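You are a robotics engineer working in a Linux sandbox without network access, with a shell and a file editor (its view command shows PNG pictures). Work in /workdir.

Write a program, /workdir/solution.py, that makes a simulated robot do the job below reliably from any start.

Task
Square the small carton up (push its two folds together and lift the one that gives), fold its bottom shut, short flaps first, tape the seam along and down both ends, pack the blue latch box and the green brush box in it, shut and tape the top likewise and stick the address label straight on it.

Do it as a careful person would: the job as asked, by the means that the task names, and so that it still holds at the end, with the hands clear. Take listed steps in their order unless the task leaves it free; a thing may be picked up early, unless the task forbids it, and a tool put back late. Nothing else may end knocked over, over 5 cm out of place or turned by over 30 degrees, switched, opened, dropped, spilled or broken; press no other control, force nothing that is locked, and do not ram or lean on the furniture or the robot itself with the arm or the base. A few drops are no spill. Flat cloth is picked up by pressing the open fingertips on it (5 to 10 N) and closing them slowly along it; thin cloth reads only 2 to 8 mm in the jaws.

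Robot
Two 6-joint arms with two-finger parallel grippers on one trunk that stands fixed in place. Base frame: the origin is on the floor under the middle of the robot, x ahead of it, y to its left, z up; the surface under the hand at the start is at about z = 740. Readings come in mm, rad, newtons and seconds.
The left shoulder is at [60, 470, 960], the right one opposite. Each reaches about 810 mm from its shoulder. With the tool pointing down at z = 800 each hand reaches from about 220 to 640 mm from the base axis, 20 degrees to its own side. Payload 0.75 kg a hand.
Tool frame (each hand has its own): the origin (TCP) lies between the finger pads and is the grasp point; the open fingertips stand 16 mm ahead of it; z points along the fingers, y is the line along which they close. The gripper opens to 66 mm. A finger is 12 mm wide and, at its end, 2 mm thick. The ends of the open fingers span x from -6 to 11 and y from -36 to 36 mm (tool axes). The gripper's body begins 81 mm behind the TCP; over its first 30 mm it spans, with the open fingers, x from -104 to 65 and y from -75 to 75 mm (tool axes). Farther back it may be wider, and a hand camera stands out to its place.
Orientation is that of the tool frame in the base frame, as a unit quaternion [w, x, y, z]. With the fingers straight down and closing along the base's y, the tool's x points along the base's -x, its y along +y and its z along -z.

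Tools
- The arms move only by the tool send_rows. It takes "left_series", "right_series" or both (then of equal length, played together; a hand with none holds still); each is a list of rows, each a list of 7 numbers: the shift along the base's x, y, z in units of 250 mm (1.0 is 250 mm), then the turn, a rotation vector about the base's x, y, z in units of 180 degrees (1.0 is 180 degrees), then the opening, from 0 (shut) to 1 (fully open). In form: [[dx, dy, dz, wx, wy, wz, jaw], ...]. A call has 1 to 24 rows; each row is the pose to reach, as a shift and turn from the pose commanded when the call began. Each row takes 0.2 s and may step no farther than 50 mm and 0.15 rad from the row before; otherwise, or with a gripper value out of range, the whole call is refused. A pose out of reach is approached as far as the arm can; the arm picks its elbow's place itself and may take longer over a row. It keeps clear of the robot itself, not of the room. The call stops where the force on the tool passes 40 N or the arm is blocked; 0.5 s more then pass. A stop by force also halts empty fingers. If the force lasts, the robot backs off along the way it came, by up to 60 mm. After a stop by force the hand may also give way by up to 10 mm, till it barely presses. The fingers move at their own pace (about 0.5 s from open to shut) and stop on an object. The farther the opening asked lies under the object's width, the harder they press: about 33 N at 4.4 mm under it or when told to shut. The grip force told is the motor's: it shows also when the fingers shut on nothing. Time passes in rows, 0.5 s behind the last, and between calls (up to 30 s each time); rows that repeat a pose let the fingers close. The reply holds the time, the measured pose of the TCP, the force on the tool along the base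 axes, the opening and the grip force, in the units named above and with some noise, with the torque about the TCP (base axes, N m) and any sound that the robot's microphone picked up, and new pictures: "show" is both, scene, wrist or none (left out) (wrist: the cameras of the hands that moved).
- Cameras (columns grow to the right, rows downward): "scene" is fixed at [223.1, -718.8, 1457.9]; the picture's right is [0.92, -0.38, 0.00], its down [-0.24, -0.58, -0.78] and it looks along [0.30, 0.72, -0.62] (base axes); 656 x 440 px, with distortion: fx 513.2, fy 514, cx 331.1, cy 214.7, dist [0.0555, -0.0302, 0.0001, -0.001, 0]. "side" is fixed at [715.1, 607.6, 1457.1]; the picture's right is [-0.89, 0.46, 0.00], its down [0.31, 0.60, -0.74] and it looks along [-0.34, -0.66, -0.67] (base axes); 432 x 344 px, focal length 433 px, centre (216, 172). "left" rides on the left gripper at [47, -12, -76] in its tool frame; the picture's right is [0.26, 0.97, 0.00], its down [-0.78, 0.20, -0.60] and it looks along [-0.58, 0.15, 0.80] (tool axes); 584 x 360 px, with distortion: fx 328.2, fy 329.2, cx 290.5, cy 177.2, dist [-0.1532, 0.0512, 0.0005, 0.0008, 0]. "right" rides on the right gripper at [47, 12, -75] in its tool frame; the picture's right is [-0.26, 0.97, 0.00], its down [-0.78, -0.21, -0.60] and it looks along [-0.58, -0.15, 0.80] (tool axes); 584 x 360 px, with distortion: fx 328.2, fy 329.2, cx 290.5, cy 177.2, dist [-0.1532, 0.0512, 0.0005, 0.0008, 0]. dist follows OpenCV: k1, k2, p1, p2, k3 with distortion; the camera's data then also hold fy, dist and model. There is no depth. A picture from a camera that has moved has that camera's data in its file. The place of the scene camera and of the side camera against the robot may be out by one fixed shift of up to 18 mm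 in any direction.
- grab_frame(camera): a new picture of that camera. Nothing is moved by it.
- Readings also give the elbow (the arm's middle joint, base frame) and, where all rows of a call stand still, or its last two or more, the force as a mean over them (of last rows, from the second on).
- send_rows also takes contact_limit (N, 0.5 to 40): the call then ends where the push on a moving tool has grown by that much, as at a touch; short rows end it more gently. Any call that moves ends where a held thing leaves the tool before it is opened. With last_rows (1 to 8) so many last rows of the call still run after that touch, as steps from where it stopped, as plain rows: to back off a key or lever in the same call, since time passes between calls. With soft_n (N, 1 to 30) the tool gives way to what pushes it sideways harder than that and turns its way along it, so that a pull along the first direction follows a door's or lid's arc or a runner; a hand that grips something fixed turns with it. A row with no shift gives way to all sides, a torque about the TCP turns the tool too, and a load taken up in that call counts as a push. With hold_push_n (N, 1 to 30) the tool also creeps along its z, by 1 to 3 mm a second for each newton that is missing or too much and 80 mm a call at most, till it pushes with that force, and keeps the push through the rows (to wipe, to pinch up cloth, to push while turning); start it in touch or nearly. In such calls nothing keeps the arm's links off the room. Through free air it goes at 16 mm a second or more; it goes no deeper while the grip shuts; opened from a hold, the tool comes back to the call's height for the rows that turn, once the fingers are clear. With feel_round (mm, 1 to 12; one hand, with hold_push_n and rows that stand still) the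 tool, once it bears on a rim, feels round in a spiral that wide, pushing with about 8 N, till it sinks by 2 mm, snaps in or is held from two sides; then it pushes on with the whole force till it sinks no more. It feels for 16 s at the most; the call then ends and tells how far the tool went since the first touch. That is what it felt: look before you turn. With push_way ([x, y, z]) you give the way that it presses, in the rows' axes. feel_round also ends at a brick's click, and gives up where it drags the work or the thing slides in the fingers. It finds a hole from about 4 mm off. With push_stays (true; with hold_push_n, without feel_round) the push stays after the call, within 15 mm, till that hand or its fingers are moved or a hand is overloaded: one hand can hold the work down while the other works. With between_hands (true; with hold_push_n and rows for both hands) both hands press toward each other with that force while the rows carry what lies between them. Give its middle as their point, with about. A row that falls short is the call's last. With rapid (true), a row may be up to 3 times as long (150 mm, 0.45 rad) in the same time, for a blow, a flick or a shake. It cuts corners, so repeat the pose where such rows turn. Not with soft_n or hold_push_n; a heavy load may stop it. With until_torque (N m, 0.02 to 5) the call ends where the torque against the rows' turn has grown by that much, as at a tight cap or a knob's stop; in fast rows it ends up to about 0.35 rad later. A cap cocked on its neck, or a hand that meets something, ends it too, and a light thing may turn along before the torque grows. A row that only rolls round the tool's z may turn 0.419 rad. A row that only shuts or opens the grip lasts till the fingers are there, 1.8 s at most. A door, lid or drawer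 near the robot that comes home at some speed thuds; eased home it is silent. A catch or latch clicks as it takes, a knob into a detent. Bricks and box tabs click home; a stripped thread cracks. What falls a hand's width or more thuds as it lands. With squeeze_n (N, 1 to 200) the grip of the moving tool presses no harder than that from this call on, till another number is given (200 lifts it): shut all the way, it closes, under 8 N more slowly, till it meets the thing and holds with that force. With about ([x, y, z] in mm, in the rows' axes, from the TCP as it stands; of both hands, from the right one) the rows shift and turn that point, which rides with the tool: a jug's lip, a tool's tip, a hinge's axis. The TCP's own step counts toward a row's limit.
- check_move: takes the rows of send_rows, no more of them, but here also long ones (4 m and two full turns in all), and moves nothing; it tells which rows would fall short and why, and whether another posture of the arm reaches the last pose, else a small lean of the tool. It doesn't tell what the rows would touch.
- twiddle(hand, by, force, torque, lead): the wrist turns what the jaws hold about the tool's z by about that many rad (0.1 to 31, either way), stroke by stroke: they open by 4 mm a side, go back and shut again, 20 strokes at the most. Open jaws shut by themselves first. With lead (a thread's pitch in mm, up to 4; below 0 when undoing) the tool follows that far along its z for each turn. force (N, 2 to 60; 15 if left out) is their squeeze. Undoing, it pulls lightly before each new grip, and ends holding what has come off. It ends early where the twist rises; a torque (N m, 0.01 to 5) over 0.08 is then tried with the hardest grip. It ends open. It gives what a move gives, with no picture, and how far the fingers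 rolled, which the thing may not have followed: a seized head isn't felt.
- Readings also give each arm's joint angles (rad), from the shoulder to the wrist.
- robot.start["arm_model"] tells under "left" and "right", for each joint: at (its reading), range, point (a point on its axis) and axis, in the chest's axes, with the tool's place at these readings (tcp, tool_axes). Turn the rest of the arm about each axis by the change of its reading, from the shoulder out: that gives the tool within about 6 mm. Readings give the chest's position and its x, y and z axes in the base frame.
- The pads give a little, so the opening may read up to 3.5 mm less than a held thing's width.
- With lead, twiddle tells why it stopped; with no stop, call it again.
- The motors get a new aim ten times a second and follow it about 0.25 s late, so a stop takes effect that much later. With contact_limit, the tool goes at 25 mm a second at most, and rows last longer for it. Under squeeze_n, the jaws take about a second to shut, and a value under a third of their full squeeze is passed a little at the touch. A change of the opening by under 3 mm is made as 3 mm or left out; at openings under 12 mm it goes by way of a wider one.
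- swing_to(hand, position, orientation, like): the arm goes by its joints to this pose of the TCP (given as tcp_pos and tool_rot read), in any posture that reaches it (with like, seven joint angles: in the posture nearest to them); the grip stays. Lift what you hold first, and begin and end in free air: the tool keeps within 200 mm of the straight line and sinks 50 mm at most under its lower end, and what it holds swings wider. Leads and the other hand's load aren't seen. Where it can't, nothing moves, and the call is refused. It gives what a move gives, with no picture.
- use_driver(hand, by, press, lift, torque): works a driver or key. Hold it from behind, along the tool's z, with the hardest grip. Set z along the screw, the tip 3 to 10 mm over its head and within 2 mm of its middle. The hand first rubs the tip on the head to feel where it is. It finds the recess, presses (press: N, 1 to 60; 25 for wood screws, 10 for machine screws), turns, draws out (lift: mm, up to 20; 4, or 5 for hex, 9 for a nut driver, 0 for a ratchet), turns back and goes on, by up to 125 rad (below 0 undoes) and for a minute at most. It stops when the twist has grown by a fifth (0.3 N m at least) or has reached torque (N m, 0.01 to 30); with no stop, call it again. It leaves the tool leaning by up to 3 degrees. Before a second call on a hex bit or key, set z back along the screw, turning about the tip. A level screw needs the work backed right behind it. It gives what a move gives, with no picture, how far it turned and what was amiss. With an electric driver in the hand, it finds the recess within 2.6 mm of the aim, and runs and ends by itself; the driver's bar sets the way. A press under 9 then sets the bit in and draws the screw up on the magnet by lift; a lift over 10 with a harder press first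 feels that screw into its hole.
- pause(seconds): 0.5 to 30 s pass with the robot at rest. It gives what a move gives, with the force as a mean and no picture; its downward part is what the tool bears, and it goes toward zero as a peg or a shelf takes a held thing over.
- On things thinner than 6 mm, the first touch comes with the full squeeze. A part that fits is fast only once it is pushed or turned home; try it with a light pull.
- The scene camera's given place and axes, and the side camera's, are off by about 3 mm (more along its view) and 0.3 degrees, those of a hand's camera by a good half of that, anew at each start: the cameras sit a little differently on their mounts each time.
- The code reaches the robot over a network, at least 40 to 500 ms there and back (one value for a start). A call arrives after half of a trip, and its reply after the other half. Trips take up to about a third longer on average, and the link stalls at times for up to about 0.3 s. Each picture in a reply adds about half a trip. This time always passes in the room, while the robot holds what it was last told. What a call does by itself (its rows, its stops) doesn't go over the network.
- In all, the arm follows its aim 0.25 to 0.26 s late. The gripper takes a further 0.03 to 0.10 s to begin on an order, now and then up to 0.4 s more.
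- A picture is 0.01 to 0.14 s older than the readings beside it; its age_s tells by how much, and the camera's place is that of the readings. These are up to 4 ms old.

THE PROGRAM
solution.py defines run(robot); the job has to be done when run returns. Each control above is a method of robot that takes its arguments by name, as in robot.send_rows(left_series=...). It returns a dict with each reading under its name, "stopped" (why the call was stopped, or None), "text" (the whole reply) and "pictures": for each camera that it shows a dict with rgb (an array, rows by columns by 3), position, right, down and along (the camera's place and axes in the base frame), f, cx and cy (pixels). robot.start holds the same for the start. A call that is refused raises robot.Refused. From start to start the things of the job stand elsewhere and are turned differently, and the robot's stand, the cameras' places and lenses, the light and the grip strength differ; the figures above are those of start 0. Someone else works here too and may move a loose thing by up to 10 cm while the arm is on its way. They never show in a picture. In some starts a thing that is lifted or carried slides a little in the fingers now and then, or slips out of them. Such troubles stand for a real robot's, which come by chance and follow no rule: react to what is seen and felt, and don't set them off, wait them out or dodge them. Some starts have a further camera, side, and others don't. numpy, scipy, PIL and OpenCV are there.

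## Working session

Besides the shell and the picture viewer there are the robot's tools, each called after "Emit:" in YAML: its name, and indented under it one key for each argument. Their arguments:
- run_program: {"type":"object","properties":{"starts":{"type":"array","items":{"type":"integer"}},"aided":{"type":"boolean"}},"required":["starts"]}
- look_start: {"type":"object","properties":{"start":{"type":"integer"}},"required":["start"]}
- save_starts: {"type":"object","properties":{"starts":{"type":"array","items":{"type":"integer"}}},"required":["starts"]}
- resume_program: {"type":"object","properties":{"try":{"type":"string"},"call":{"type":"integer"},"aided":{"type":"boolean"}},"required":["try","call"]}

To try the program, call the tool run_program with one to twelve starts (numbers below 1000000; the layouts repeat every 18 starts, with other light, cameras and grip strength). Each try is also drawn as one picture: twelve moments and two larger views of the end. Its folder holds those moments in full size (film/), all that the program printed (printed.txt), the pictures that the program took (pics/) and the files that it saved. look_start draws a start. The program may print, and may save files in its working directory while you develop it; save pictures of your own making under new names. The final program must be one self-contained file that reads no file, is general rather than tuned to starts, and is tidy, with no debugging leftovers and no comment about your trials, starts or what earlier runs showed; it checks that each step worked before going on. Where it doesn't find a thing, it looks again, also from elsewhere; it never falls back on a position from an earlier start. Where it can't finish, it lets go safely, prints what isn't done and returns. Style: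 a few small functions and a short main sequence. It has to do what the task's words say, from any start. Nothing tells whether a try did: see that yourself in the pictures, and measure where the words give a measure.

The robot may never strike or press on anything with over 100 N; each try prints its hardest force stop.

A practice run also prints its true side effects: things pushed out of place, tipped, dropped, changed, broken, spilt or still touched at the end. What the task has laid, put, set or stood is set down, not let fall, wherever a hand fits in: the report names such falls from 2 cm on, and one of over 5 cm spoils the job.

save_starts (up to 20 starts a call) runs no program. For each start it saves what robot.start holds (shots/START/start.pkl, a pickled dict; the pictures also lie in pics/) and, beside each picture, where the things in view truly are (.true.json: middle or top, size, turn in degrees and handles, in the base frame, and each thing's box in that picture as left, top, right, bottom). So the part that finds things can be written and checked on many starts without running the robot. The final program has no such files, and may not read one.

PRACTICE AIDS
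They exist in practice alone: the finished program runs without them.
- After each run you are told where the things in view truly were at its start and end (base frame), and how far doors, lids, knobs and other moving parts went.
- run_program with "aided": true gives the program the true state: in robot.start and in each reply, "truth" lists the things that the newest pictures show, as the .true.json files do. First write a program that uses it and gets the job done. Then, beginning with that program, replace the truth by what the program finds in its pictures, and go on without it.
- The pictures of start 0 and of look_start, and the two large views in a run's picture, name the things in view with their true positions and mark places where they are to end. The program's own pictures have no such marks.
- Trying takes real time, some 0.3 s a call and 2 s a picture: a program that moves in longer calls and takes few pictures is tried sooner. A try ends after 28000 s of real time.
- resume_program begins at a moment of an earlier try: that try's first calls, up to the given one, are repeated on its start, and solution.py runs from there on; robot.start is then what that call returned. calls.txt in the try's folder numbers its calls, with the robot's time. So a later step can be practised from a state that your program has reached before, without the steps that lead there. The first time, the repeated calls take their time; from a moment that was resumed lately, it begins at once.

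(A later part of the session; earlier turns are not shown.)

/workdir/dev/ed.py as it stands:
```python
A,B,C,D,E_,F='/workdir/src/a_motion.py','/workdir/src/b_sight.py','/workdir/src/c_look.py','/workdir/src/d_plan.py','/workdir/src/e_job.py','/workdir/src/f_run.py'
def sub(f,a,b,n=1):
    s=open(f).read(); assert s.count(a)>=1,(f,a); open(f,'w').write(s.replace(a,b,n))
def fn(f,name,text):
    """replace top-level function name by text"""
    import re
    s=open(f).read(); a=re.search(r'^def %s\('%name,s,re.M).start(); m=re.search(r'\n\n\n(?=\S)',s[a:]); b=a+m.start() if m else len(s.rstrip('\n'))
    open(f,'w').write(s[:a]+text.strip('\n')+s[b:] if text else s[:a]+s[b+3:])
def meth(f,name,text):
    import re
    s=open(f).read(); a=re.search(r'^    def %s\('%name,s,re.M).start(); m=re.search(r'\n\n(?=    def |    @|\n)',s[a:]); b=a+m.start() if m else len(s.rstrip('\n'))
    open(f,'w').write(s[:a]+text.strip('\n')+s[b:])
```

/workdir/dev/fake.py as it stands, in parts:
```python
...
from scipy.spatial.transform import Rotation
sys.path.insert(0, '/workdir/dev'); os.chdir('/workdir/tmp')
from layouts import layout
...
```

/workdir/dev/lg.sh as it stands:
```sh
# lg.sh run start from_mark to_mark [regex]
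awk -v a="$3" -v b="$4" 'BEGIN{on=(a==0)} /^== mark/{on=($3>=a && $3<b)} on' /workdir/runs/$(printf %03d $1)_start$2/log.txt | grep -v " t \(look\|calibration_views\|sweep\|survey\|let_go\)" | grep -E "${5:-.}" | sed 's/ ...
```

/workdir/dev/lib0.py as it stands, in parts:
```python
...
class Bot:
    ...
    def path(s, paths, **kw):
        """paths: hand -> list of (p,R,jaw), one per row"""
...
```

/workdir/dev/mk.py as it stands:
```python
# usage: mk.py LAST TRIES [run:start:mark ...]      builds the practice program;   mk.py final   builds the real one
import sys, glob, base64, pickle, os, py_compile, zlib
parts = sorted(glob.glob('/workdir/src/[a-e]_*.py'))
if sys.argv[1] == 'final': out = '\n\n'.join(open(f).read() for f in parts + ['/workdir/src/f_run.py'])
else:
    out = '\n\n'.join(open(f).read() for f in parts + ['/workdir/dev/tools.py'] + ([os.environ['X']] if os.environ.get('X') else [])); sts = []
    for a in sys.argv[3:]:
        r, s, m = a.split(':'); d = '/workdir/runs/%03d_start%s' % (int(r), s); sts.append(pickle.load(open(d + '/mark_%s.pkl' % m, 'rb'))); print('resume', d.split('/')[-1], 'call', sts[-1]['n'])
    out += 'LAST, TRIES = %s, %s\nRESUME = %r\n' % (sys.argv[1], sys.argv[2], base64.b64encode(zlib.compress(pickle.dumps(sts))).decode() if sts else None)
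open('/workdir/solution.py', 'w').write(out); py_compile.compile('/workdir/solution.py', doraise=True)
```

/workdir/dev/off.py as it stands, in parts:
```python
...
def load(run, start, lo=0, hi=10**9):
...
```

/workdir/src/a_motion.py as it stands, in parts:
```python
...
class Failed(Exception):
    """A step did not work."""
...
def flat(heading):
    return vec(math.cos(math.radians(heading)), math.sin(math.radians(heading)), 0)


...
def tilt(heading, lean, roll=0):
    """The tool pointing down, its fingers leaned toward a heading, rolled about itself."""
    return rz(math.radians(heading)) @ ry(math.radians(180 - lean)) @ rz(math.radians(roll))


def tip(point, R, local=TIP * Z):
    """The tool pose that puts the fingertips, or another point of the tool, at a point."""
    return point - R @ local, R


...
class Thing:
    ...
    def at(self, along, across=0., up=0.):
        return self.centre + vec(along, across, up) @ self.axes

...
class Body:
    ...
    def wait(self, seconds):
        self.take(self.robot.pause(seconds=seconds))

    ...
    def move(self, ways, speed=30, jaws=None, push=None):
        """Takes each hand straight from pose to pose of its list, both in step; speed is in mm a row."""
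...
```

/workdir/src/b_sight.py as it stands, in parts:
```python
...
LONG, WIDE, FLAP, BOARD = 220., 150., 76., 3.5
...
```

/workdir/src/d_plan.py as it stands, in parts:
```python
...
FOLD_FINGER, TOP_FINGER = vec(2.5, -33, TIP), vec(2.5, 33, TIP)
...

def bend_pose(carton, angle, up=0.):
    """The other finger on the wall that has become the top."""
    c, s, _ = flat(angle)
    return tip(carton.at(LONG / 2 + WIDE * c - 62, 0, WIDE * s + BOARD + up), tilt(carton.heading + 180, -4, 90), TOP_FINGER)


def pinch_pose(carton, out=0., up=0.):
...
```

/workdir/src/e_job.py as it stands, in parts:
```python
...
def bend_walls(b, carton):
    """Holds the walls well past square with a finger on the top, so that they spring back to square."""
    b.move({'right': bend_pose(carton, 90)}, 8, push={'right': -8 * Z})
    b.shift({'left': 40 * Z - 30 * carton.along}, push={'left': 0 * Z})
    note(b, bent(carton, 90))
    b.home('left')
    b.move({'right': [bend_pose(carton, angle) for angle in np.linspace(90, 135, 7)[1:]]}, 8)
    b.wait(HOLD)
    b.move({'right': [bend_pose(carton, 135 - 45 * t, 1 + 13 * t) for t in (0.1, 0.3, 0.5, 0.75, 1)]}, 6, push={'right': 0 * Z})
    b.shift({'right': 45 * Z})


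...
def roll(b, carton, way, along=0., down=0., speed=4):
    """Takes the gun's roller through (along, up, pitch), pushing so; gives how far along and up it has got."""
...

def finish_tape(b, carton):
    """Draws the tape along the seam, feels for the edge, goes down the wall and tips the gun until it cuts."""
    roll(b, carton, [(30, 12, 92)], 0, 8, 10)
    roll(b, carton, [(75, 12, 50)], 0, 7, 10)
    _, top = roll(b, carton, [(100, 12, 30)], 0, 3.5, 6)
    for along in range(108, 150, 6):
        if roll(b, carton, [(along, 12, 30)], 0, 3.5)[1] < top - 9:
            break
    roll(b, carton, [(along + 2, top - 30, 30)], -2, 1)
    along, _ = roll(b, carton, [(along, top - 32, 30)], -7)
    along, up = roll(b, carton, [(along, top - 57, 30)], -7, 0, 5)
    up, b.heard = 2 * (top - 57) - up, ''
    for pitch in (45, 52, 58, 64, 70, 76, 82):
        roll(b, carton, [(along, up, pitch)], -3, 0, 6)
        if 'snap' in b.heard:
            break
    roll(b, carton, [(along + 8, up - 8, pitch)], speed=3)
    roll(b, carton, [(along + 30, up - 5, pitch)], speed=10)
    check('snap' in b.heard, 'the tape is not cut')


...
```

View /workdir/tmp/a.png

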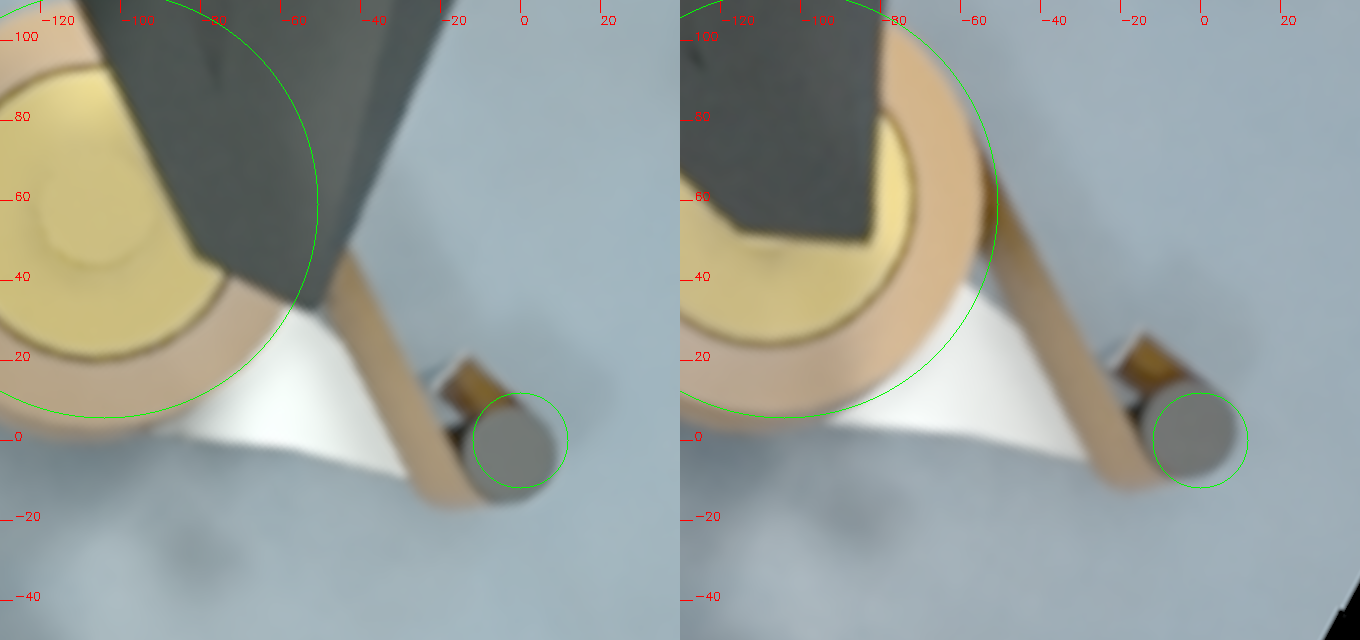

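```bash
cd /workdir && python3 - <<'E'
import json,numpy as np,cv2
c=json.load(open('runs/036_start13/pics/210_left.json'))
K=np.array([[c['f'],0,c['cx']],[0,c['fy'],c['cy']],[0,0,1]]); s=1168/1360
# picture points (from the montage, scaled back): top edge of wall left/right ends, tape ends, hinge, flap foot
P={'topL':(188,776),'topR':(458,722),'tapeTopL':(284,760),'tapeTopR':(371,744),'tapeEndL':(298,826),'tapeEndR':(367,811),'hingeL':(238,873),'hingeR':(424,830),'footL':(256,914),'footR':(406,876)}
u={k:cv2.undistortPoints(np.array([[[p[0]*s,(p[1]-680)*s]]]),K,np.array(c['dist']))[0,0] for k,p in P.items()}
W={'topL':(-76.5,0),'topR':(76.5,0),'hingeL':(-75,101),'hingeR':(75,101),'footL':(-72,177),'footR':(72,177)}
H,_=cv2.findHomography(np.array([u[k] for k in W]),np.array([W[k] for k in W]))
for k in u: v=H@np.r_[u[k],1]; print(k,(v[:2]/v[2]).round())
E
```

```text
topL [-76.  -0.]
topR [75. -1.]
tapeTopL [-26.   3.]
tapeTopR [23.  4.]
tapeEndL [-23.  63.]
tapeEndR [25. 63.]
hingeL [-73. 102.]
hingeR [ 76. 103.]
footL [-74. 177.]
footR [ 72. 176.]
```

```bash
cd /workdir && python3 - <<'E'
import sys; sys.path.insert(0,'/workdir/dev')
from ed import *
fn(D,'bend_pose','''
def bend_pose(carton, angle, up=0.):
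    """The same finger against that fold, and the other one on the wall that has become the top."""
    c, s, _ = flat(angle)
    return tip(carton.at(LONG / 2 + (WIDE - 8) * c - 61, 0, WIDE * s + BOARD + up), tilt(carton.heading + 180, 10, 90), TOP_FINGER)
''')
sub(E_,"b.move({'right': bend_pose(carton, 90)}, 8, push={'right': -8 * Z})","b.move({'right': bend_pose(carton, 90)}, 8, push={'right': -11 * Z - 3 * carton.along})")
sub(E_,"b.move({'right': [bend_pose(carton, angle) for angle in np.linspace(90, 135, 7)[1:]]}, 8)","b.move({'right': [bend_pose(carton, angle) for angle in np.linspace(90, 135, 7)[1:]]}, 8, push={'right': -9 * Z})")
sub(E_,"b.wait(HOLD)","b.wait(6)")
fn(E_,'finish_tape','''
def draw_tape(b, carton):
    """Draws the tape along the seam, feels for the edge and rolls it down the wall; gives where that edge is."""
    roll(b, carton, [(30, 12, 92)], 0, 8, 10)
    roll(b, carton, [(75, 12, 50)], 0, 7, 10)
    _, top = roll(b, carton, [(100, 12, 30)], 0, 3.5, 6)
    for along in range(108, 150, 6):
        if roll(b, carton, [(along, 12, 30)], 0, 3.5)[1] < top - 9:
            break
    roll(b, carton, [(along + 2, top - 26, 30)], -2, 1)
    along, _ = roll(b, carton, [(along, top - 26, 30)], -7)
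    along, _ = roll(b, carton, [(along, top - 52, 30)], -7, 0, 5)
    return along, top


def cut_tape(b, carton, along, top):
    """Tips the gun until its blade bears on the wall and the tape is heard to part."""
    b.heard = ''
    for down in (40, 31, 47):
        roll(b, carton, [(along, top - down, 35)], -5, 0, 5)
        for pitch in (47, 54, 61, 68):
            roll(b, carton, [(along, top - down, pitch)], -4, 0, 6)
            if 'snap' in b.heard:
                roll(b, carton, [(along + 10, top - down - 4, pitch), (along + 35, top - down, pitch)], speed=5)
                return
    raise Failed('the tape is not cut')
''')
sub(E_,"    finish_tape(b, carton)\n","    cut_tape(b, carton, *draw_tape(b, carton))\n")
E
python3 dev/mk.py 13 1; python3 dev/fake.py 13
```

```text
13 921 s, 344 calls W [370. -65. 137.] P [340.  15.] 2:raise_fold1176:l feeder=2 8:splay1261:rjump=2 13:peel_label1488:l feeder=2
```

```bash
cd /workdir && python3 dev/mk.py 13 2
```

```text
(no output)
```

Emit:
run_program:
  starts: [13,17,8]
  aided: true

```text
start 13: the program ran to its end; ended at 1320 s after 509 calls; force stops 1, the hardest at 40 N; side effects: none; picture: runs/048_start13/film.png
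truly, at the start (base frame, mm): small carton middle [445.0, -55.0, 742.0], turned -90.0 degrees; blue latch box middle [562.0, 100.0, 760.0], turned -76.0 degrees; small carton inside top [400.0, -55.0, 818.0], turned -90.0 degrees; green brush box middle [321.0, 248.0, 756.0], turned -106.0 degrees; address label middle [550.0, 220.0, 815.0], turned -90.0 degrees; label feeder middle [576.0, 220.0, 777.0], turned -90.0 degrees; small carton back bottom flap middle [356.0, -205.0, 751.0], turned to 0.0 degrees (shut 90.0, open 0.0); small carton front bottom flap middle [356.0, -55.0, 742.0], turned to 0.0 degrees (shut 90.0, open 0.0); small carton left bottom flap middle [360.0, -20.0, 748.0], turned to 0.0 degrees (shut 90.0, open 0.0); small carton left wall middle [445.0, -20.0, 748.0], turned to 2.0 degrees (shut 90.0, open 0.0); small carton back wall middle [445.0, -205.0, 751.0], turned to 178.0 degrees (shut 90.0, open 0.0); small carton left top flap middle [530.0, -20.0, 748.0], turned to 0.0 degrees (shut 90.0, open 0.0); small carton back top flap middle [534.0, -205.0, 751.0], turned to 0.0 degrees (shut 90.0, open 0.0); small carton front top flap middle [534.0, -55.0, 742.0], turned to 0.0 degrees (shut 90.0, open 0.0)
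truly, at the end (base frame, mm): small carton middle [409.0, -262.0, 792.0], turned 165.0 degrees; blue latch box middle [446.0, -208.0, 766.0], turned 167.0 degrees; small carton inside top [429.0, -188.0, 748.0], turned 165.0 degrees; green brush box middle [405.0, -193.0, 766.0], turned -102.0 degrees; address label middle [401.0, -148.0, 845.0], turned -112.0 degrees; small carton front top flap middle [419.0, -225.0, 843.0], turned to 90.2 degrees (shut 90.0, open 0.0); small carton right top flap middle [356.0, -166.0, 836.0], turned to 94.6 degrees (shut 90.0, open 0.0); small carton right wall middle [319.0, -158.0, 792.0], turned to 87.7 degrees (shut 90.0, open 0.0); small carton back top flap middle [434.0, -149.0, 843.0], turned to 90.5 degrees (shut 90.0, open 0.0); small carton left top flap middle [497.0, -207.0, 837.0], turned to 93.9 degrees (shut 90.0, open 0.0); yellow tape gun middle [458.0, -479.0, 769.0], turned 10.0 degrees; small carton front bottom flap middle [419.0, -225.0, 742.0], turned to 90.0 degrees (shut 90.0, open 0.0); small carton left wall middle [535.0, -216.0, 792.0], turned to 87.7 degrees (shut 90.0, open 0.0); small carton back wall middle [444.0, -112.0, 792.0], turned to 92.3 degrees (shut 90.0, open 0.0); small carton left bottom flap middle [497.0, -207.0, 745.0], turned to 89.7 degrees (shut 90.0, open 0.0); small carton back bottom flap middle [434.0, -149.0, 742.0], turned to 90.0 degrees (shut 90.0, open 0.0)
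truly, parts that move: small carton back bottom flap turns from 90 (shut) to 0 (open) degrees: 0 at the start, -67.6 to 90.5 on the way, 90 at the end; small carton front bottom flap turns from 90 (shut) to 0 (open) degrees: 0 at the start, -66.2 to 90.4 on the way, 90 at the end; small carton left bottom flap turns from 90 (shut) to 0 (open) degrees: 0 at the start, 0 to 162.3 on the way, 89.7 at the end; small carton left wall turns from 90 (shut) to 0 (open) degrees: 2 at the start, 2 to 135 on the way, 87.7 at the end; small carton back wall turns from 90 (shut) to 0 (open) degrees: 178 at the start, 45 to 178 on the way, 92.3 at the end; small carton left top flap turns from 90 (shut) to 0 (open) degrees: 0 at the start, -1 to 162.3 on the way, 93.9 at the end; small carton back top flap turns from 90 (shut) to 0 (open) degrees: 0 at the start, -66.4 to 90.5 on the way, 90.5 at the end; small carton front top flap turns from 90 (shut) to 0 (open) degrees: 0 at the start, -68.1 to 90.5 on the way, 90.2 at the end

start 17: the program ran to its end; ended at 671 s after 273 calls; force stops 0; side effects: spares gun on the floor; picture: runs/048_start17/film.png
truly, at the start (base frame, mm): small carton middle [400.0, -125.0, 742.0], turned -77.0 degrees; blue latch box middle [422.0, 107.0, 760.0], turned 121.0 degrees; small carton inside top [357.0, -135.0, 818.0], turned -77.0 degrees; green brush box middle [515.0, 225.0, 756.0], turned -126.0 degrees; address label middle [633.0, 80.0, 815.0], turned -127.0 degrees; small carton left bottom flap middle [309.0, -110.0, 748.0], turned to 0.0 degrees (shut 90.0, open 0.0); small carton front bottom flap middle [314.0, -145.0, 742.0], turned to 0.0 degrees (shut 90.0, open 0.0); small carton left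 wall middle [392.0, -90.0, 748.0], turned to 2.0 degrees (shut 90.0, open 0.0); small carton back bottom flap middle [348.0, -291.0, 751.0], turned to 0.0 degrees (shut 90.0, open 0.0); small carton back wall middle [435.0, -270.0, 751.0], turned to 178.0 degrees (shut 90.0, open 0.0); small carton left top flap middle [475.0, -71.0, 748.0], turned to 0.0 degrees (shut 90.0, open 0.0); small carton right bottom flap middle [360.0, -324.0, 744.0], turned to -0.0 degrees (shut 90.0, open 0.0); small carton front top flap middle [487.0, -104.0, 742.0], turned to 0.0 degrees (shut 90.0, open 0.0); small carton right wall middle [443.0, -305.0, 744.0], turned to 2.0 degrees (shut 90.0, open 0.0); small carton back top flap middle [521.0, -250.0, 751.0], turned to 0.0 degrees (shut 90.0, open 0.0); label feeder middle [654.0, 64.0, 777.0], turned -127.0 degrees
truly, at the end (base frame, mm): small carton middle [448.0, -42.0, 866.0], turned 147.0 degrees; blue latch box middle [386.0, 245.0, 760.0], turned 90.0 degrees; small carton inside top [407.0, -106.0, 911.0], turned 147.0 degrees; green brush box middle [515.0, 225.0, 756.0], turned -126.0 degrees; address label middle [633.0, 80.0, 815.0], turned -127.0 degrees; small carton back bottom flap middle [374.0, -145.0, 945.0], turned to 44.1 degrees (shut 90.0, open 0.0); small carton left bottom flap middle [467.0, -143.0, 911.0], turned to 92.8 degrees (shut 90.0, open 0.0); small carton back wall middle [360.0, -167.0, 866.0], turned to 92.6 degrees (shut 90.0, open 0.0); small carton right wall middle [310.0, -44.0, 866.0], turned to 87.4 degrees (shut 90.0, open 0.0); small carton left wall middle [498.0, -165.0, 866.0], turned to 87.4 degrees (shut 90.0, open 0.0); small carton right bottom flap middle [341.0,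 -66.0, 913.0], turned to 89.8 degrees (shut 90.0, open 0.0)
truly, parts that move: small carton left bottom flap turns from 90 (shut) to 0 (open) degrees: 0 at the start, 0 to 159.6 on the way, 92.8 at the end; small carton front bottom flap turns from 90 (shut) to 0 (open) degrees: 0 at the start, -65.5 to 90.4 on the way, 53.3 at the end; small carton left wall turns from 90 (shut) to 0 (open) degrees: 2 at the start, 2 to 135 on the way, 87.4 at the end; small carton back bottom flap turns from 90 (shut) to 0 (open) degrees: 0 at the start, -65.8 to 90.3 on the way, 44.1 at the end; small carton back wall turns from 90 (shut) to 0 (open) degrees: 178 at the start, 45 to 178 on the way, 92.6 at the end; small carton left top flap turns from 90 (shut) to 0 (open) degrees: 0 at the start, 0 to 0 on the way, -0 at the end; small carton right bottom flap turns from 90 (shut) to 0 (open) degrees: -0 at the start, -5.1 to 154.5 on the way, 89.8 at the end; small carton front top flap turns from 90 (shut) to 0 (open) degrees: 0 at the start, -0.2 to 3.9 on the way, 0.3 at the end

start 8: the program ran to its end; ended at 566 s after 239 calls; force stops 0; side effects: none; picture: runs/048_start8/film.png
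truly, at the start (base frame, mm): small carton middle [467.0, -36.0, 742.0], turned -80.0 degrees; blue latch box middle [465.0, 303.0, 760.0], turned 170.0 degrees; small carton inside top [423.0, -43.0, 818.0], turned -80.0 degrees; green brush box middle [332.0, 185.0, 756.0], turned 129.0 degrees; address label middle [636.0, 162.0, 815.0], turned -85.0 degrees; small carton front bottom flap middle [379.0, -51.0, 742.0], turned to 0.0 degrees (shut 90.0, open 0.0); small carton back bottom flap middle [406.0, -199.0, 751.0], turned to 0.0 degrees (shut 90.0, open 0.0); small carton left bottom flap middle [377.0, -16.0, 748.0], turned to 0.0 degrees (shut 90.0, open 0.0); small carton right bottom flap middle [416.0, -233.0, 744.0], turned to -0.0 degrees (shut 90.0, open 0.0); small carton back wall middle [493.0, -183.0, 751.0], turned to 178.0 degrees (shut 90.0, open 0.0); small carton left wall middle [461.0, -1.0, 748.0], turned to 2.0 degrees (shut 90.0, open 0.0); small carton right wall middle [500.0, -218.0, 744.0], turned to 2.0 degrees (shut 90.0, open 0.0); small carton left top flap middle [544.0, 14.0, 748.0], turned to 0.0 degrees (shut 90.0, open 0.0); small carton front top flap middle [554.0, -20.0, 742.0], turned to 0.0 degrees (shut 90.0, open 0.0); small carton back top flap middle [581.0, -167.0, 751.0], turned to 0.0 degrees (shut 90.0, open 0.0); label feeder middle [662.0, 165.0, 777.0], turned -85.0 degrees
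truly, at the end (base frame, mm): small carton middle [435.0, 3.0, 866.0], turned 137.0 degrees; blue latch box middle [465.0, 303.0, 760.0], turned 170.0 degrees; small carton inside top [382.0, -53.0, 911.0], turned 137.0 degrees; green brush box middle [311.0, 217.0, 756.0], turned 120.0 degrees; address label middle [636.0, 162.0, 815.0], turned -85.0 degrees; small carton back bottom flap middle [346.0, -82.0, 940.0], turned to 53.3 degrees (shut 90.0, open 0.0); small carton left bottom flap middle [435.0, -100.0, 912.0], turned to 92.6 degrees (shut 90.0, open 0.0); small carton right wall middle [299.0, 26.0, 866.0], turned to 87.8 degrees (shut 90.0, open 0.0); small carton right bottom flap middle [326.0, -1.0, 912.0], turned to 92.3 degrees (shut 90.0, open 0.0); small carton left wall middle [461.0, -128.0, 866.0], turned to 87.8 degrees (shut 90.0, open 0.0); small carton back wall middle [325.0, -105.0, 866.0], turned to 92.2 degrees (shut 90.0, open 0.0); small carton front bottom flap middle [414.0, -19.0, 940.0], turned to 53.3 degrees (shut 90.0, open 0.0); small carton right top flap middle [299.0, 26.0, 782.0], turned to -0.0 degrees (shut 90.0, open 0.0)
truly, parts that move: small carton front bottom flap turns from 90 (shut) to 0 (open) degrees: 0 at the start, -66.8 to 90.4 on the way, 53.3 at the end; small carton back bottom flap turns from 90 (shut) to 0 (open) degrees: 0 at the start, -67.6 to 90.4 on the way, 53.3 at the end; small carton left bottom flap turns from 90 (shut) to 0 (open) degrees: 0 at the start, 0 to 161.4 on the way, 92.6 at the end; small carton right bottom flap turns from 90 (shut) to 0 (open) degrees: -0 at the start, -4.7 to 161.3 on the way, 92.3 at the end; small carton back wall turns from 90 (shut) to 0 (open) degrees: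 178 at the start, 45 to 178 on the way, 92.2 at the end; small carton left wall turns from 90 (shut) to 0 (open) degrees: 2 at the start, 2 to 135 on the way, 87.8 at the end; small carton right wall turns from 90 (shut) to 0 (open) degrees: 2 at the start, 2 to 135 on the way, 87.8 at the end; small carton left top flap turns from 90 (shut) to 0 (open) degrees: 0 at the start, -0.6 to 0 on the way, -0.6 at the end
```

```bash
cd /workdir; W=140 bash dev/lg.sh 48 13 6 15 | grep -v "m roll\|keep_level\|splay:" | sed 's/ w88 b\[9[0-9] 9[0-9] 90 90\]//; s/ b\[[0-9? ]*\]//' | awk 'NR>16' | head -120
```

```text
#229 612s m hold_down:1373 L(411 -12 924) e(-1 -1 3) F(-6 4 17) g0 c(378 -56 866) h136
  #241 heard: snap
#243 650s m tape:1437 L(414 -10 944) e(2 1 -1) F(4 -2 0) g0 c(381 -54 866) h136
#244 652s m tape:1438 L(483 103 1002) e(0 1 -4) F(-6 2 -3) g66 c(381 -54 866) h136
#245 658s m put_gun_back:1353 R(527 -192 1162) e(-1 0 1) F(1 0 -4) g22 c(381 -54 866) h136
#248 672s m put_gun_back:1354 R(415 -509 792) e(1 -1 -3) F(0 -1 -4) g22 c(381 -54 866) h136
#250 676s m put_gun_back:1357 R(415 -508 754) e(1 0 -1) F(2 -1 0) g22 c(381 -54 866) h136
#251 678s g put_gun_back:1358 R(415 -507 754) e(1 1 -1) F(-1 0 0) g66 c(381 -54 866) h136
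#252 681s m put_gun_back:1359 R(416 -512 867) e(2 -4 2) F(1 0 0) g66 c(381 -54 866) h136
   SEE carton guess (377 -61 135) -> [375.9 -60.1 135.4] [90.  85.9 86.7 85.  88.7] True 0.93 1757 c(381 -54 866) h136
== mark 7 call 257 turn the carton over
#258 695s t turn_over:1456 L(352 102 942) e(2 -1 1) F(3 0 0) g66 R(405 -228 936) e(3 -5 -3) F(3 0 0) g66 c(381 -54 866) h
#259 697s m turn_over:1457 L(353 87 842) e(2 -1 -2) F(1 0 0) g66 R(402 -211 840) e(0 -3 -3) F(-3 0 0) g66 c(381 -54 866) 
#261 702s m turn_over:1459 L(350 43 848) e(0 -1 4) F(-5 15 3) g66 R(405 -167 845) e(3 -3 1) F(3 -15 0) g66 c(380 -58 866)
#262 704s m turn_over:1460 L(350 43 871) e(-1 -1 1) F(-4 14 -1) g66 R(404 -168 870) e(3 -3 0) F(4 -13 -1) g66 c(380 -58 8
#264 711s m turn_over:1461 L(354 42 943) e(-2 -2 -6) F(-2 11 -5) g66 R(395 -164 961) e(0 0 1) F(1 -11 1) g66 c(356 -61 95
#266 720s m turn_over:1462 L(381 45 837) e(1 -2 2) F(0 10 -2) g66 R(371 -166 836) e(-1 2 1) F(-2 -10 -1) g66 c(380 -56 81
#267 722s m turn_over:1463 L(383 46 815) e(3 -1 3) F(2 12 -1) g66 R(372 -165 815) e(0 3 3) F(2 -10 1) g66 c(380 -55 794) 
#268 724s m turn_over:1464 L(379 56 816) e(1 -1 1) F(1 -1 -1) g66 R(374 -179 812) e(1 -1 -2) F(-3 -1 -1) g66 c(378 -56 79
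#269 726s m turn_over:1465 L(368 105 962) e(-1 0 2) F(1 -1 0) g66 R(384 -226 960) e(1 -2 1) F(0 1 -1) g66 c(378 -56 792) 
   SEE carton guess (376 -60 56) -> [373.7 -62.7  55.8] [91.3  3.1 -0.7  2.5 -3.1] True 0.95 1281 c(378 -56 792) h56 z+1
#273 737s t turn_over:1468 L(310 370 1003) e(-1 0 3) F(1 0 2) g66 c(378 -56 792) h56 z+1
#274 742s t turn_over:1469 R(314 -19 949) e(3 0 6) F(0 -1 -2) g54 c(378 -56 792) h56 z+1
#275 744s m turn_over:1470 R(314 -18 878) e(3 1 5) F(0 1 0) g54 c(378 -56 792) h56 z+1
#276 746s g turn_over:1471 R(314 -17 878) e(3 2 5) F(2 4 1) g2 c(379 -56 792) h56 z+1
#277 751s m turn_over:1473 R(293 -41 879) e(5 0 6) F(1 -2 2) g2 c(350 19 795) h137 z+1
#278 752s g turn_over:1474 R(292 -40 879) e(4 1 6) F(0 0 0) g39 c(350 19 792) h137 z+1
#279 755s m turn_over:1475 R(292 -42 946) e(4 -1 3) F(2 5 1) g39 c(350 19 792) h137 z+1
   SEE carton guess (340 15 137) -> [346.7  15.8 135.9] [92.1  1.8  2.4  0.5  0.1] True 0.95 1358 c(350 19 792) h137 z+1
== mark 8 call 284 open the top out
   SEE carton guess (340 15 137) -> [341.1  14.9 135.4] [ 93.  -34.3   1.5 -38.2   2.1] True 0.97 1694 c(343 20 792) h137
== mark 9 call 302 pack the green box
#303 804s t pack:1128 R(309 -369 1001) e(-1 1 1) F(2 1 1) g66 w88 c(343 20 792) h137 z+1
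#304 807s t approach:731 L(322 242 818) e(0 -1 0) F(0 -1 0) g66 c(343 20 792) h137 z+1
   SEE green box guess (322 243 164) -> [321.1 244.8 162.9]  True 0.97 182 (true [321.0 248.0 756.0] -106.0 0)
#306 810s m carry_box:1094 L(322 243 757) e(1 -1 -1) F(1 -1 -2) g66 c(343 20 792) h137 z+1
#307 812s g carry_box:1095 L(323 243 757) e(1 -1 -1) F(1 -1 0) g43 c(343 20 792) h137 z+1
#308 815s m carry_box:1098 L(323 243 820) e(2 -2 2) F(0 1 -2) g43 c(343 20 792) h137 z+1
#310 822s t carry_box:1099 L(309 27 943) e(0 -1 -1) F(1 -2 -1) g43 c(343 20 792) h137 z+1
#311 824s m carry_box:1100 L(308 28 871) e(-1 0 -1) F(-3 2 -2) g43 c(343 20 792) h137 z+1
#312 826s m carry_box:1102 L(310 28 776) e(0 0 0) F(-2 3 -1) g43 c(343 20 792) h137 z+1
#313 828s m carry_box:1103 L(310 27 765) e(0 -2 2) F(-3 5 1) g43 c(343 20 792) h137 z+1
#314 830s g carry_box:1107 L(310 26 766) e(1 -2 3) F(-4 5 1) g52 c(343 20 792) h137 z+1
#315 833s m carry_box:1108 L(310 29 945) e(0 1 1) F(-2 4 -2) g66 c(343 20 792) h137 z+1
== mark 10 call 318 pack the blue box
#319 838s t pack:1128 R(309 -370 1001) e(-1 0 1) F(-1 0 -1) g66 c(343 20 792) h137 z+1
#321 846s t approach:731 L(429 287 827) e(1 -1 1) F(0 1 -1) g66 c(343 20 792) h137 z+1
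   SEE blue box guess (428 288 210) -> [436.1 290.3 209.8]  True 0.96 210 (true [436.0 297.0 760.0] -59.0 0)
   SEE blue box guess (428 288 210) -> [436.1 290.3 209.8]  True 0.96 210 (true [436.0 297.0 760.0] -59.0 0)
#324 850s m approach:740 L(428 287 887) e(0 -1 1) F(-2 2 -2) g66 w88 c(343 20 792) h137 z+1
   SEE blue box guess (436 290 210) -> [438.9 292.3 209.9]  True 0.92 280 (true [436.0 297.0 760.0] -59.0 0)
#327 857s t approach:731 L(440 291 825) e(1 -1 -1) F(0 1 0) g66 c(343 20 792) h137 z+1
   SEE blue box guess (439 292 210) -> [436.3 290.6 209.9]  True 0.96 196 (true [436.0 297.0 760.0] -59.0 0)
#330 862s m carry_box:1094 L(436 290 765) e(-1 0 -1) F(-2 1 -1) g66 c(343 20 792) h137 z+1
#331 864s g carry_box:1095 L(435 290 765) e(-1 -1 -1) F(-1 0 0) g48 c(343 20 792) h137 z+1
#332 866s m carry_box:1098 L(436 290 826) e(0 -1 0) F(2 -1 -2) g48 c(343 20 792) h137 z+1
#334 874s t carry_box:1099 L(345 -8 946) e(-1 0 -6) F(9 -11 2) g48 c(343 20 792) h137 z+1
#335 876s m carry_box:1100 L(346 -7 880) e(0 1 0) F(2 -2 -1) g48 c(343 20 792) h137 z+1
#336 879s m carry_box:1102 L(351 -13 800) e(5 -5 16) F(-2 4 7) g48 c(343 20 792) h137 z+1
#337 881s m carry_box:1103 L(348 -9 775) e(1 -1 4) F(3 -3 -1) g48 c(337 26 792) h137 z+1
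#338 883s g carry_box:1107 L(348 -10 775) e(1 -2 4) F(4 -3 2) g57 c(337 26 792) h137 z+1
#339 886s m carry_box:1108 L(347 -8 951) e(0 0 -1) F(7 -8 3) g66 c(337 26 792) h137 z+1
== mark 11 call 342 fold the top shut
#343 893s t fold_short_flaps:1291 L(260 94 941) e(-1 0 0) F(2 -3 0) g66 c(337 26 792) h137 z+1
#344 895s m fold_short_flaps:1293 L(260 96 881) e(-1 2 0) F(-3 5 -2) g66 c(337 26 792) h137 z+1
#345 897s g fold_short_flaps:1294 L(260 95 882) e(-1 1 1) F(-1 -1 -1) g2 c(346 19 792) h137 z+1
#346 900s m fold_short_flaps:1295 L(287 12 881) e(0 0 0) F(2 -4 -1) g2 c(376 -61 792) h139 z+1
#347 904s t fold_short_flaps:1297 R(491 -177 931) e(-1 -1 2) F(-1 -1 0) g66 c(376 -61 792) h139 z+1
#348 906s m push:1269 R(492 -176 890) e(-1 0 0) F(-4 -3 -2) g66 c(376 -61 792) h139 z+1
#349 909s m push:1269 R(450 -139 864) e(5 -6 1) F(0 -5 0) g65 c(377 -60 792) h140 z+1
#350 911s m crease:1276 L(287 14 881) e(0 2 0) F(2 -4 2) g3 c(377 -59 792) h139 z+1
#351 913s m push:1269 R(444 -131 823) e(0 -1 3) F(2 0 4) g66 c(377 -59 792) h139 z+1
#352 915s m push:1269 R(449 -133 801) e(-1 3 4) F(0 1 4) g66 c(377 -59 792) h139 z+1
#353 917s g crease:1282 R(445 -129 801) e(-4 7 5) F(-5 -1 2) g41 c(380 -61 792) h139 z+1
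FAILED fold the top shut : a short flap does not fold down
#355 920s g let_go:1531 L(289 13 881) e(1 1 0) F(2 0 -1) g14 c(380 -61 792) h139 z+1
#356 922s g let_go:1531 R(447 -131 801) e(-3 5 5) F(-4 0 2) g54 c(380 -61 792) h139 z+1
#357 924s m let_go:1532 L(287 13 962) e(0 1 1) F(1 0 0) g14 R(448 -136 875) e(-2 0 -2) F(-1 0 -2) g53 c(383 -64 792) h138
#359 935s t fold_short_flaps:1291 L(287 13 941) e(-1 1 0) F(0 -1 0) g66 c(383 -64 792) h138 z+1
#360 936s m fold_short_flaps:1293 L(287 13 882) e(-1 1 1) F(1 -1 0) g66 c(383 -64 792) h138 z+1
#361 939s g fold_short_flaps:1294 L(287 13 882) e(0 1 1) F(-2 1 0) g2 c(379 -59 792) h139 z+1
#362 940s m fold_short_flaps:1295 L(287 13 882) e(0 1 1) F(-1 1 0) g2 c(379 -59 792) h139 z+1
#363 944s t fold_short_flaps:1297 R(491 -176 930) e(-1 0 0) F(0 1 0) g66 c(379 -59 793) h139 z+1
#364 945s m push:1269 R(491 -176 889) e(-1 -1 -1) F(-4 -4 -1) g66 c(379 -59 793) h139 z+1
#365 949s m push:1269 R(444 -132 862) e(-1 0 -1) F(4 4 0) g66 c(379 -59 793) h139 z+1
#366 950s m crease:1276 L(288 13 882) e(0 1 1) F(1 -2 -1) g2 c(376 -62 793) h136 z+1
#367 953s m push:1269 R(444 -130 821) e(0 1 1) F(-1 -1 1) g66 c(376 -62 792) h136 z+1
#368 955s m push:1269 R(449 -133 799) e(-1 3 3) F(2 2 2) g66 c(376 -62 792) h136 z+1
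  #369 STOP row 2 (right hand): the held thing left the tool; the commanded pose is now the
#369 957s g crease:1282 R(452 -137 798) e(0 0 0) F(3 0 0) g17 c(375 -63 793) h136 z+1
#371 962s m crease:1284 R(433 -122 811) e(0 -2 -5) F(4 1 -1) g66 c(375 -63 792) h136 z+1
#372 964s g fold_short_flaps:1299 L(288 13 882) e(0 1 1) F(1 -2 0) g66 c(375 -63 792) h136 z+1
#373 966s m fold_short_flaps:1300 L(247 46 928) e(-1 1 -1) F(0 -1 0) g66 c(375 -63 793) h136 z+1
#374 968s m push:1269 L(248 46 886) e(0 1 -3) F(1 -1 -1) g66 c(375 -63 793) h136 z+1
#375 971s m push:1269 L(293 2 864) e(-1 0 2) F(-1 1 2) g66 c(376 -66 793) h136 z+1
#376 974s m push:1269 L(298 -1 823) e(1 -1 3) F(2 -2 3) g66 c(376 -64 792) h136 z+1
#377 976s m push:1269 L(292 4 799) e(2 -1 3) F(1 0 2) g66 c(376 -64 792) h136 z+1
  #378 STOP row 2 (left hand): the held thing left the tool; the commanded pose is now the 
#378 978s g crease:1282 L(291 5 798) e(0 0 0) F(-1 1 -1) g16 c(373 -62 793) h136 z+1
#380 983s m crease:1284 L(307 -9 814) e(-1 1 -2) F(0 -3 0) g66 c(372 -62 793) h136 z+1
#381 986s m fold_short_flaps:1302 L(282 14 927) e(-1 0 -3) F(2 -6 0) g66 R(456 -145 923) e(-1 -2 -7) F(-4 -2 -2) g66 c(37
   SEE carton guess (370 -65 137) -> [368.3 -67.6 134.7] [ 91.7 -35.3  95.  -34.8  99.8] True 0.93 1883 c(372 -62 793) h1
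#387 1004s t fold_long_flaps:1310 L(490 52 955) e(0 0 -3) F(6 -4 1) g0 R(245 -188 953) e(-2 -1 -5) F(-2 1 0) g0 w88 c(373 -62 
#390 1010s m fold_long_flaps:1312 L(462 24 869) e(1 0 2) F(4 -3 1) g0 R(276 -156 866) e(1 4 -1) F(1 0 -1) g0 c(372 -62 79
#391 1014s m fold_long_flaps:1313 L(405 -33 886) e(9 7 1) F(0 6 2) g0 R(338 -93 884) e(-2 2 -2) F(0 -3 0) g0 c(374 -60 79
#392 1017s m fold_long_flaps:1314 L(388 -52 846) e(2 -2 7) F(-1 1 6) g0 R(353 -78 847) e(2 7 7) F(-1 -1 8) g0 c(375 -60 7
#394 1022s m fold_long_flaps:1316 L(410 -25 961) e(0 1 -1) F(-2 1 0) g0 R(326 -110 960) e(0 -1 -2) F(0 0 -1) g0 c(375 -60
   SEE carton guess (368 -68 135) -> [370.7 -65.8 132.7] [93.1 50.5 92.9 50.9 92.2] True 0.93 2079 c(375 -60 793) h135 z+
== mark 12 call 399 tape the top
#400 1033s t tape:1424 L(309 371 1002) e(-1 1 2) F(0 0 1) g66 w88 c(375 -60 793) h135 z+1
#401 1039s t approach:731 R(420 -506 844) e(5 2 -1) F(2 0 -1) g66 w88 c(375 -60 792) h135 z+1
   SEE tape gun guess (596 -509 9) -> [ 600.1 -511.8    9.3]  True 0.97 189 (true [463.0 -478.0 769.0] 10.0 0)
#407 1048s m take_gun:1340 R(419 -510 794) e(1 0 -1) F(-3 1 -1) g66 w88 c(375 -60 792) h135 z+1
#408 1050s m take_gun:1342 R(424 -511 755) e(6 -1 0) F(1 0 0) g66 w88 c(375 -60 792) h135 z+1
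#409 1052s g take_gun:1343 R(424 -511 755) e(6 -1 0) F(0 0 0) g22 w88 c(375 -60 792) h135 z+1
#410 1055s m take_gun:1346 R(423 -512 817) e(5 -2 2) F(-1 0 -5) g22 w88 c(375 -60 792) h135 z+1
#413 1069s m take_gun:1347 R(520 -204 1007) e(3 -1 9) F(2 1 -6) g22 w88 c(375 -60 793) h135 z+1
#415 1080s t tape:1427 L(363 -56 929) e(-1 2 -2) F(-1 4 -2) g66 w88 c(375 -60 793) h135 z+1
#417 1084s m hold_down:1372 L(365 -61 869) e(1 -2 7) F(-2 3 1) g66 w88 c(375 -60 793) h135 z+1
#418 1086s m hold_down:1373 L(364 -57 846) e(0 1 -1) F(1 1 15) g34 w88 c(374 -59 792) h135 z+1
```

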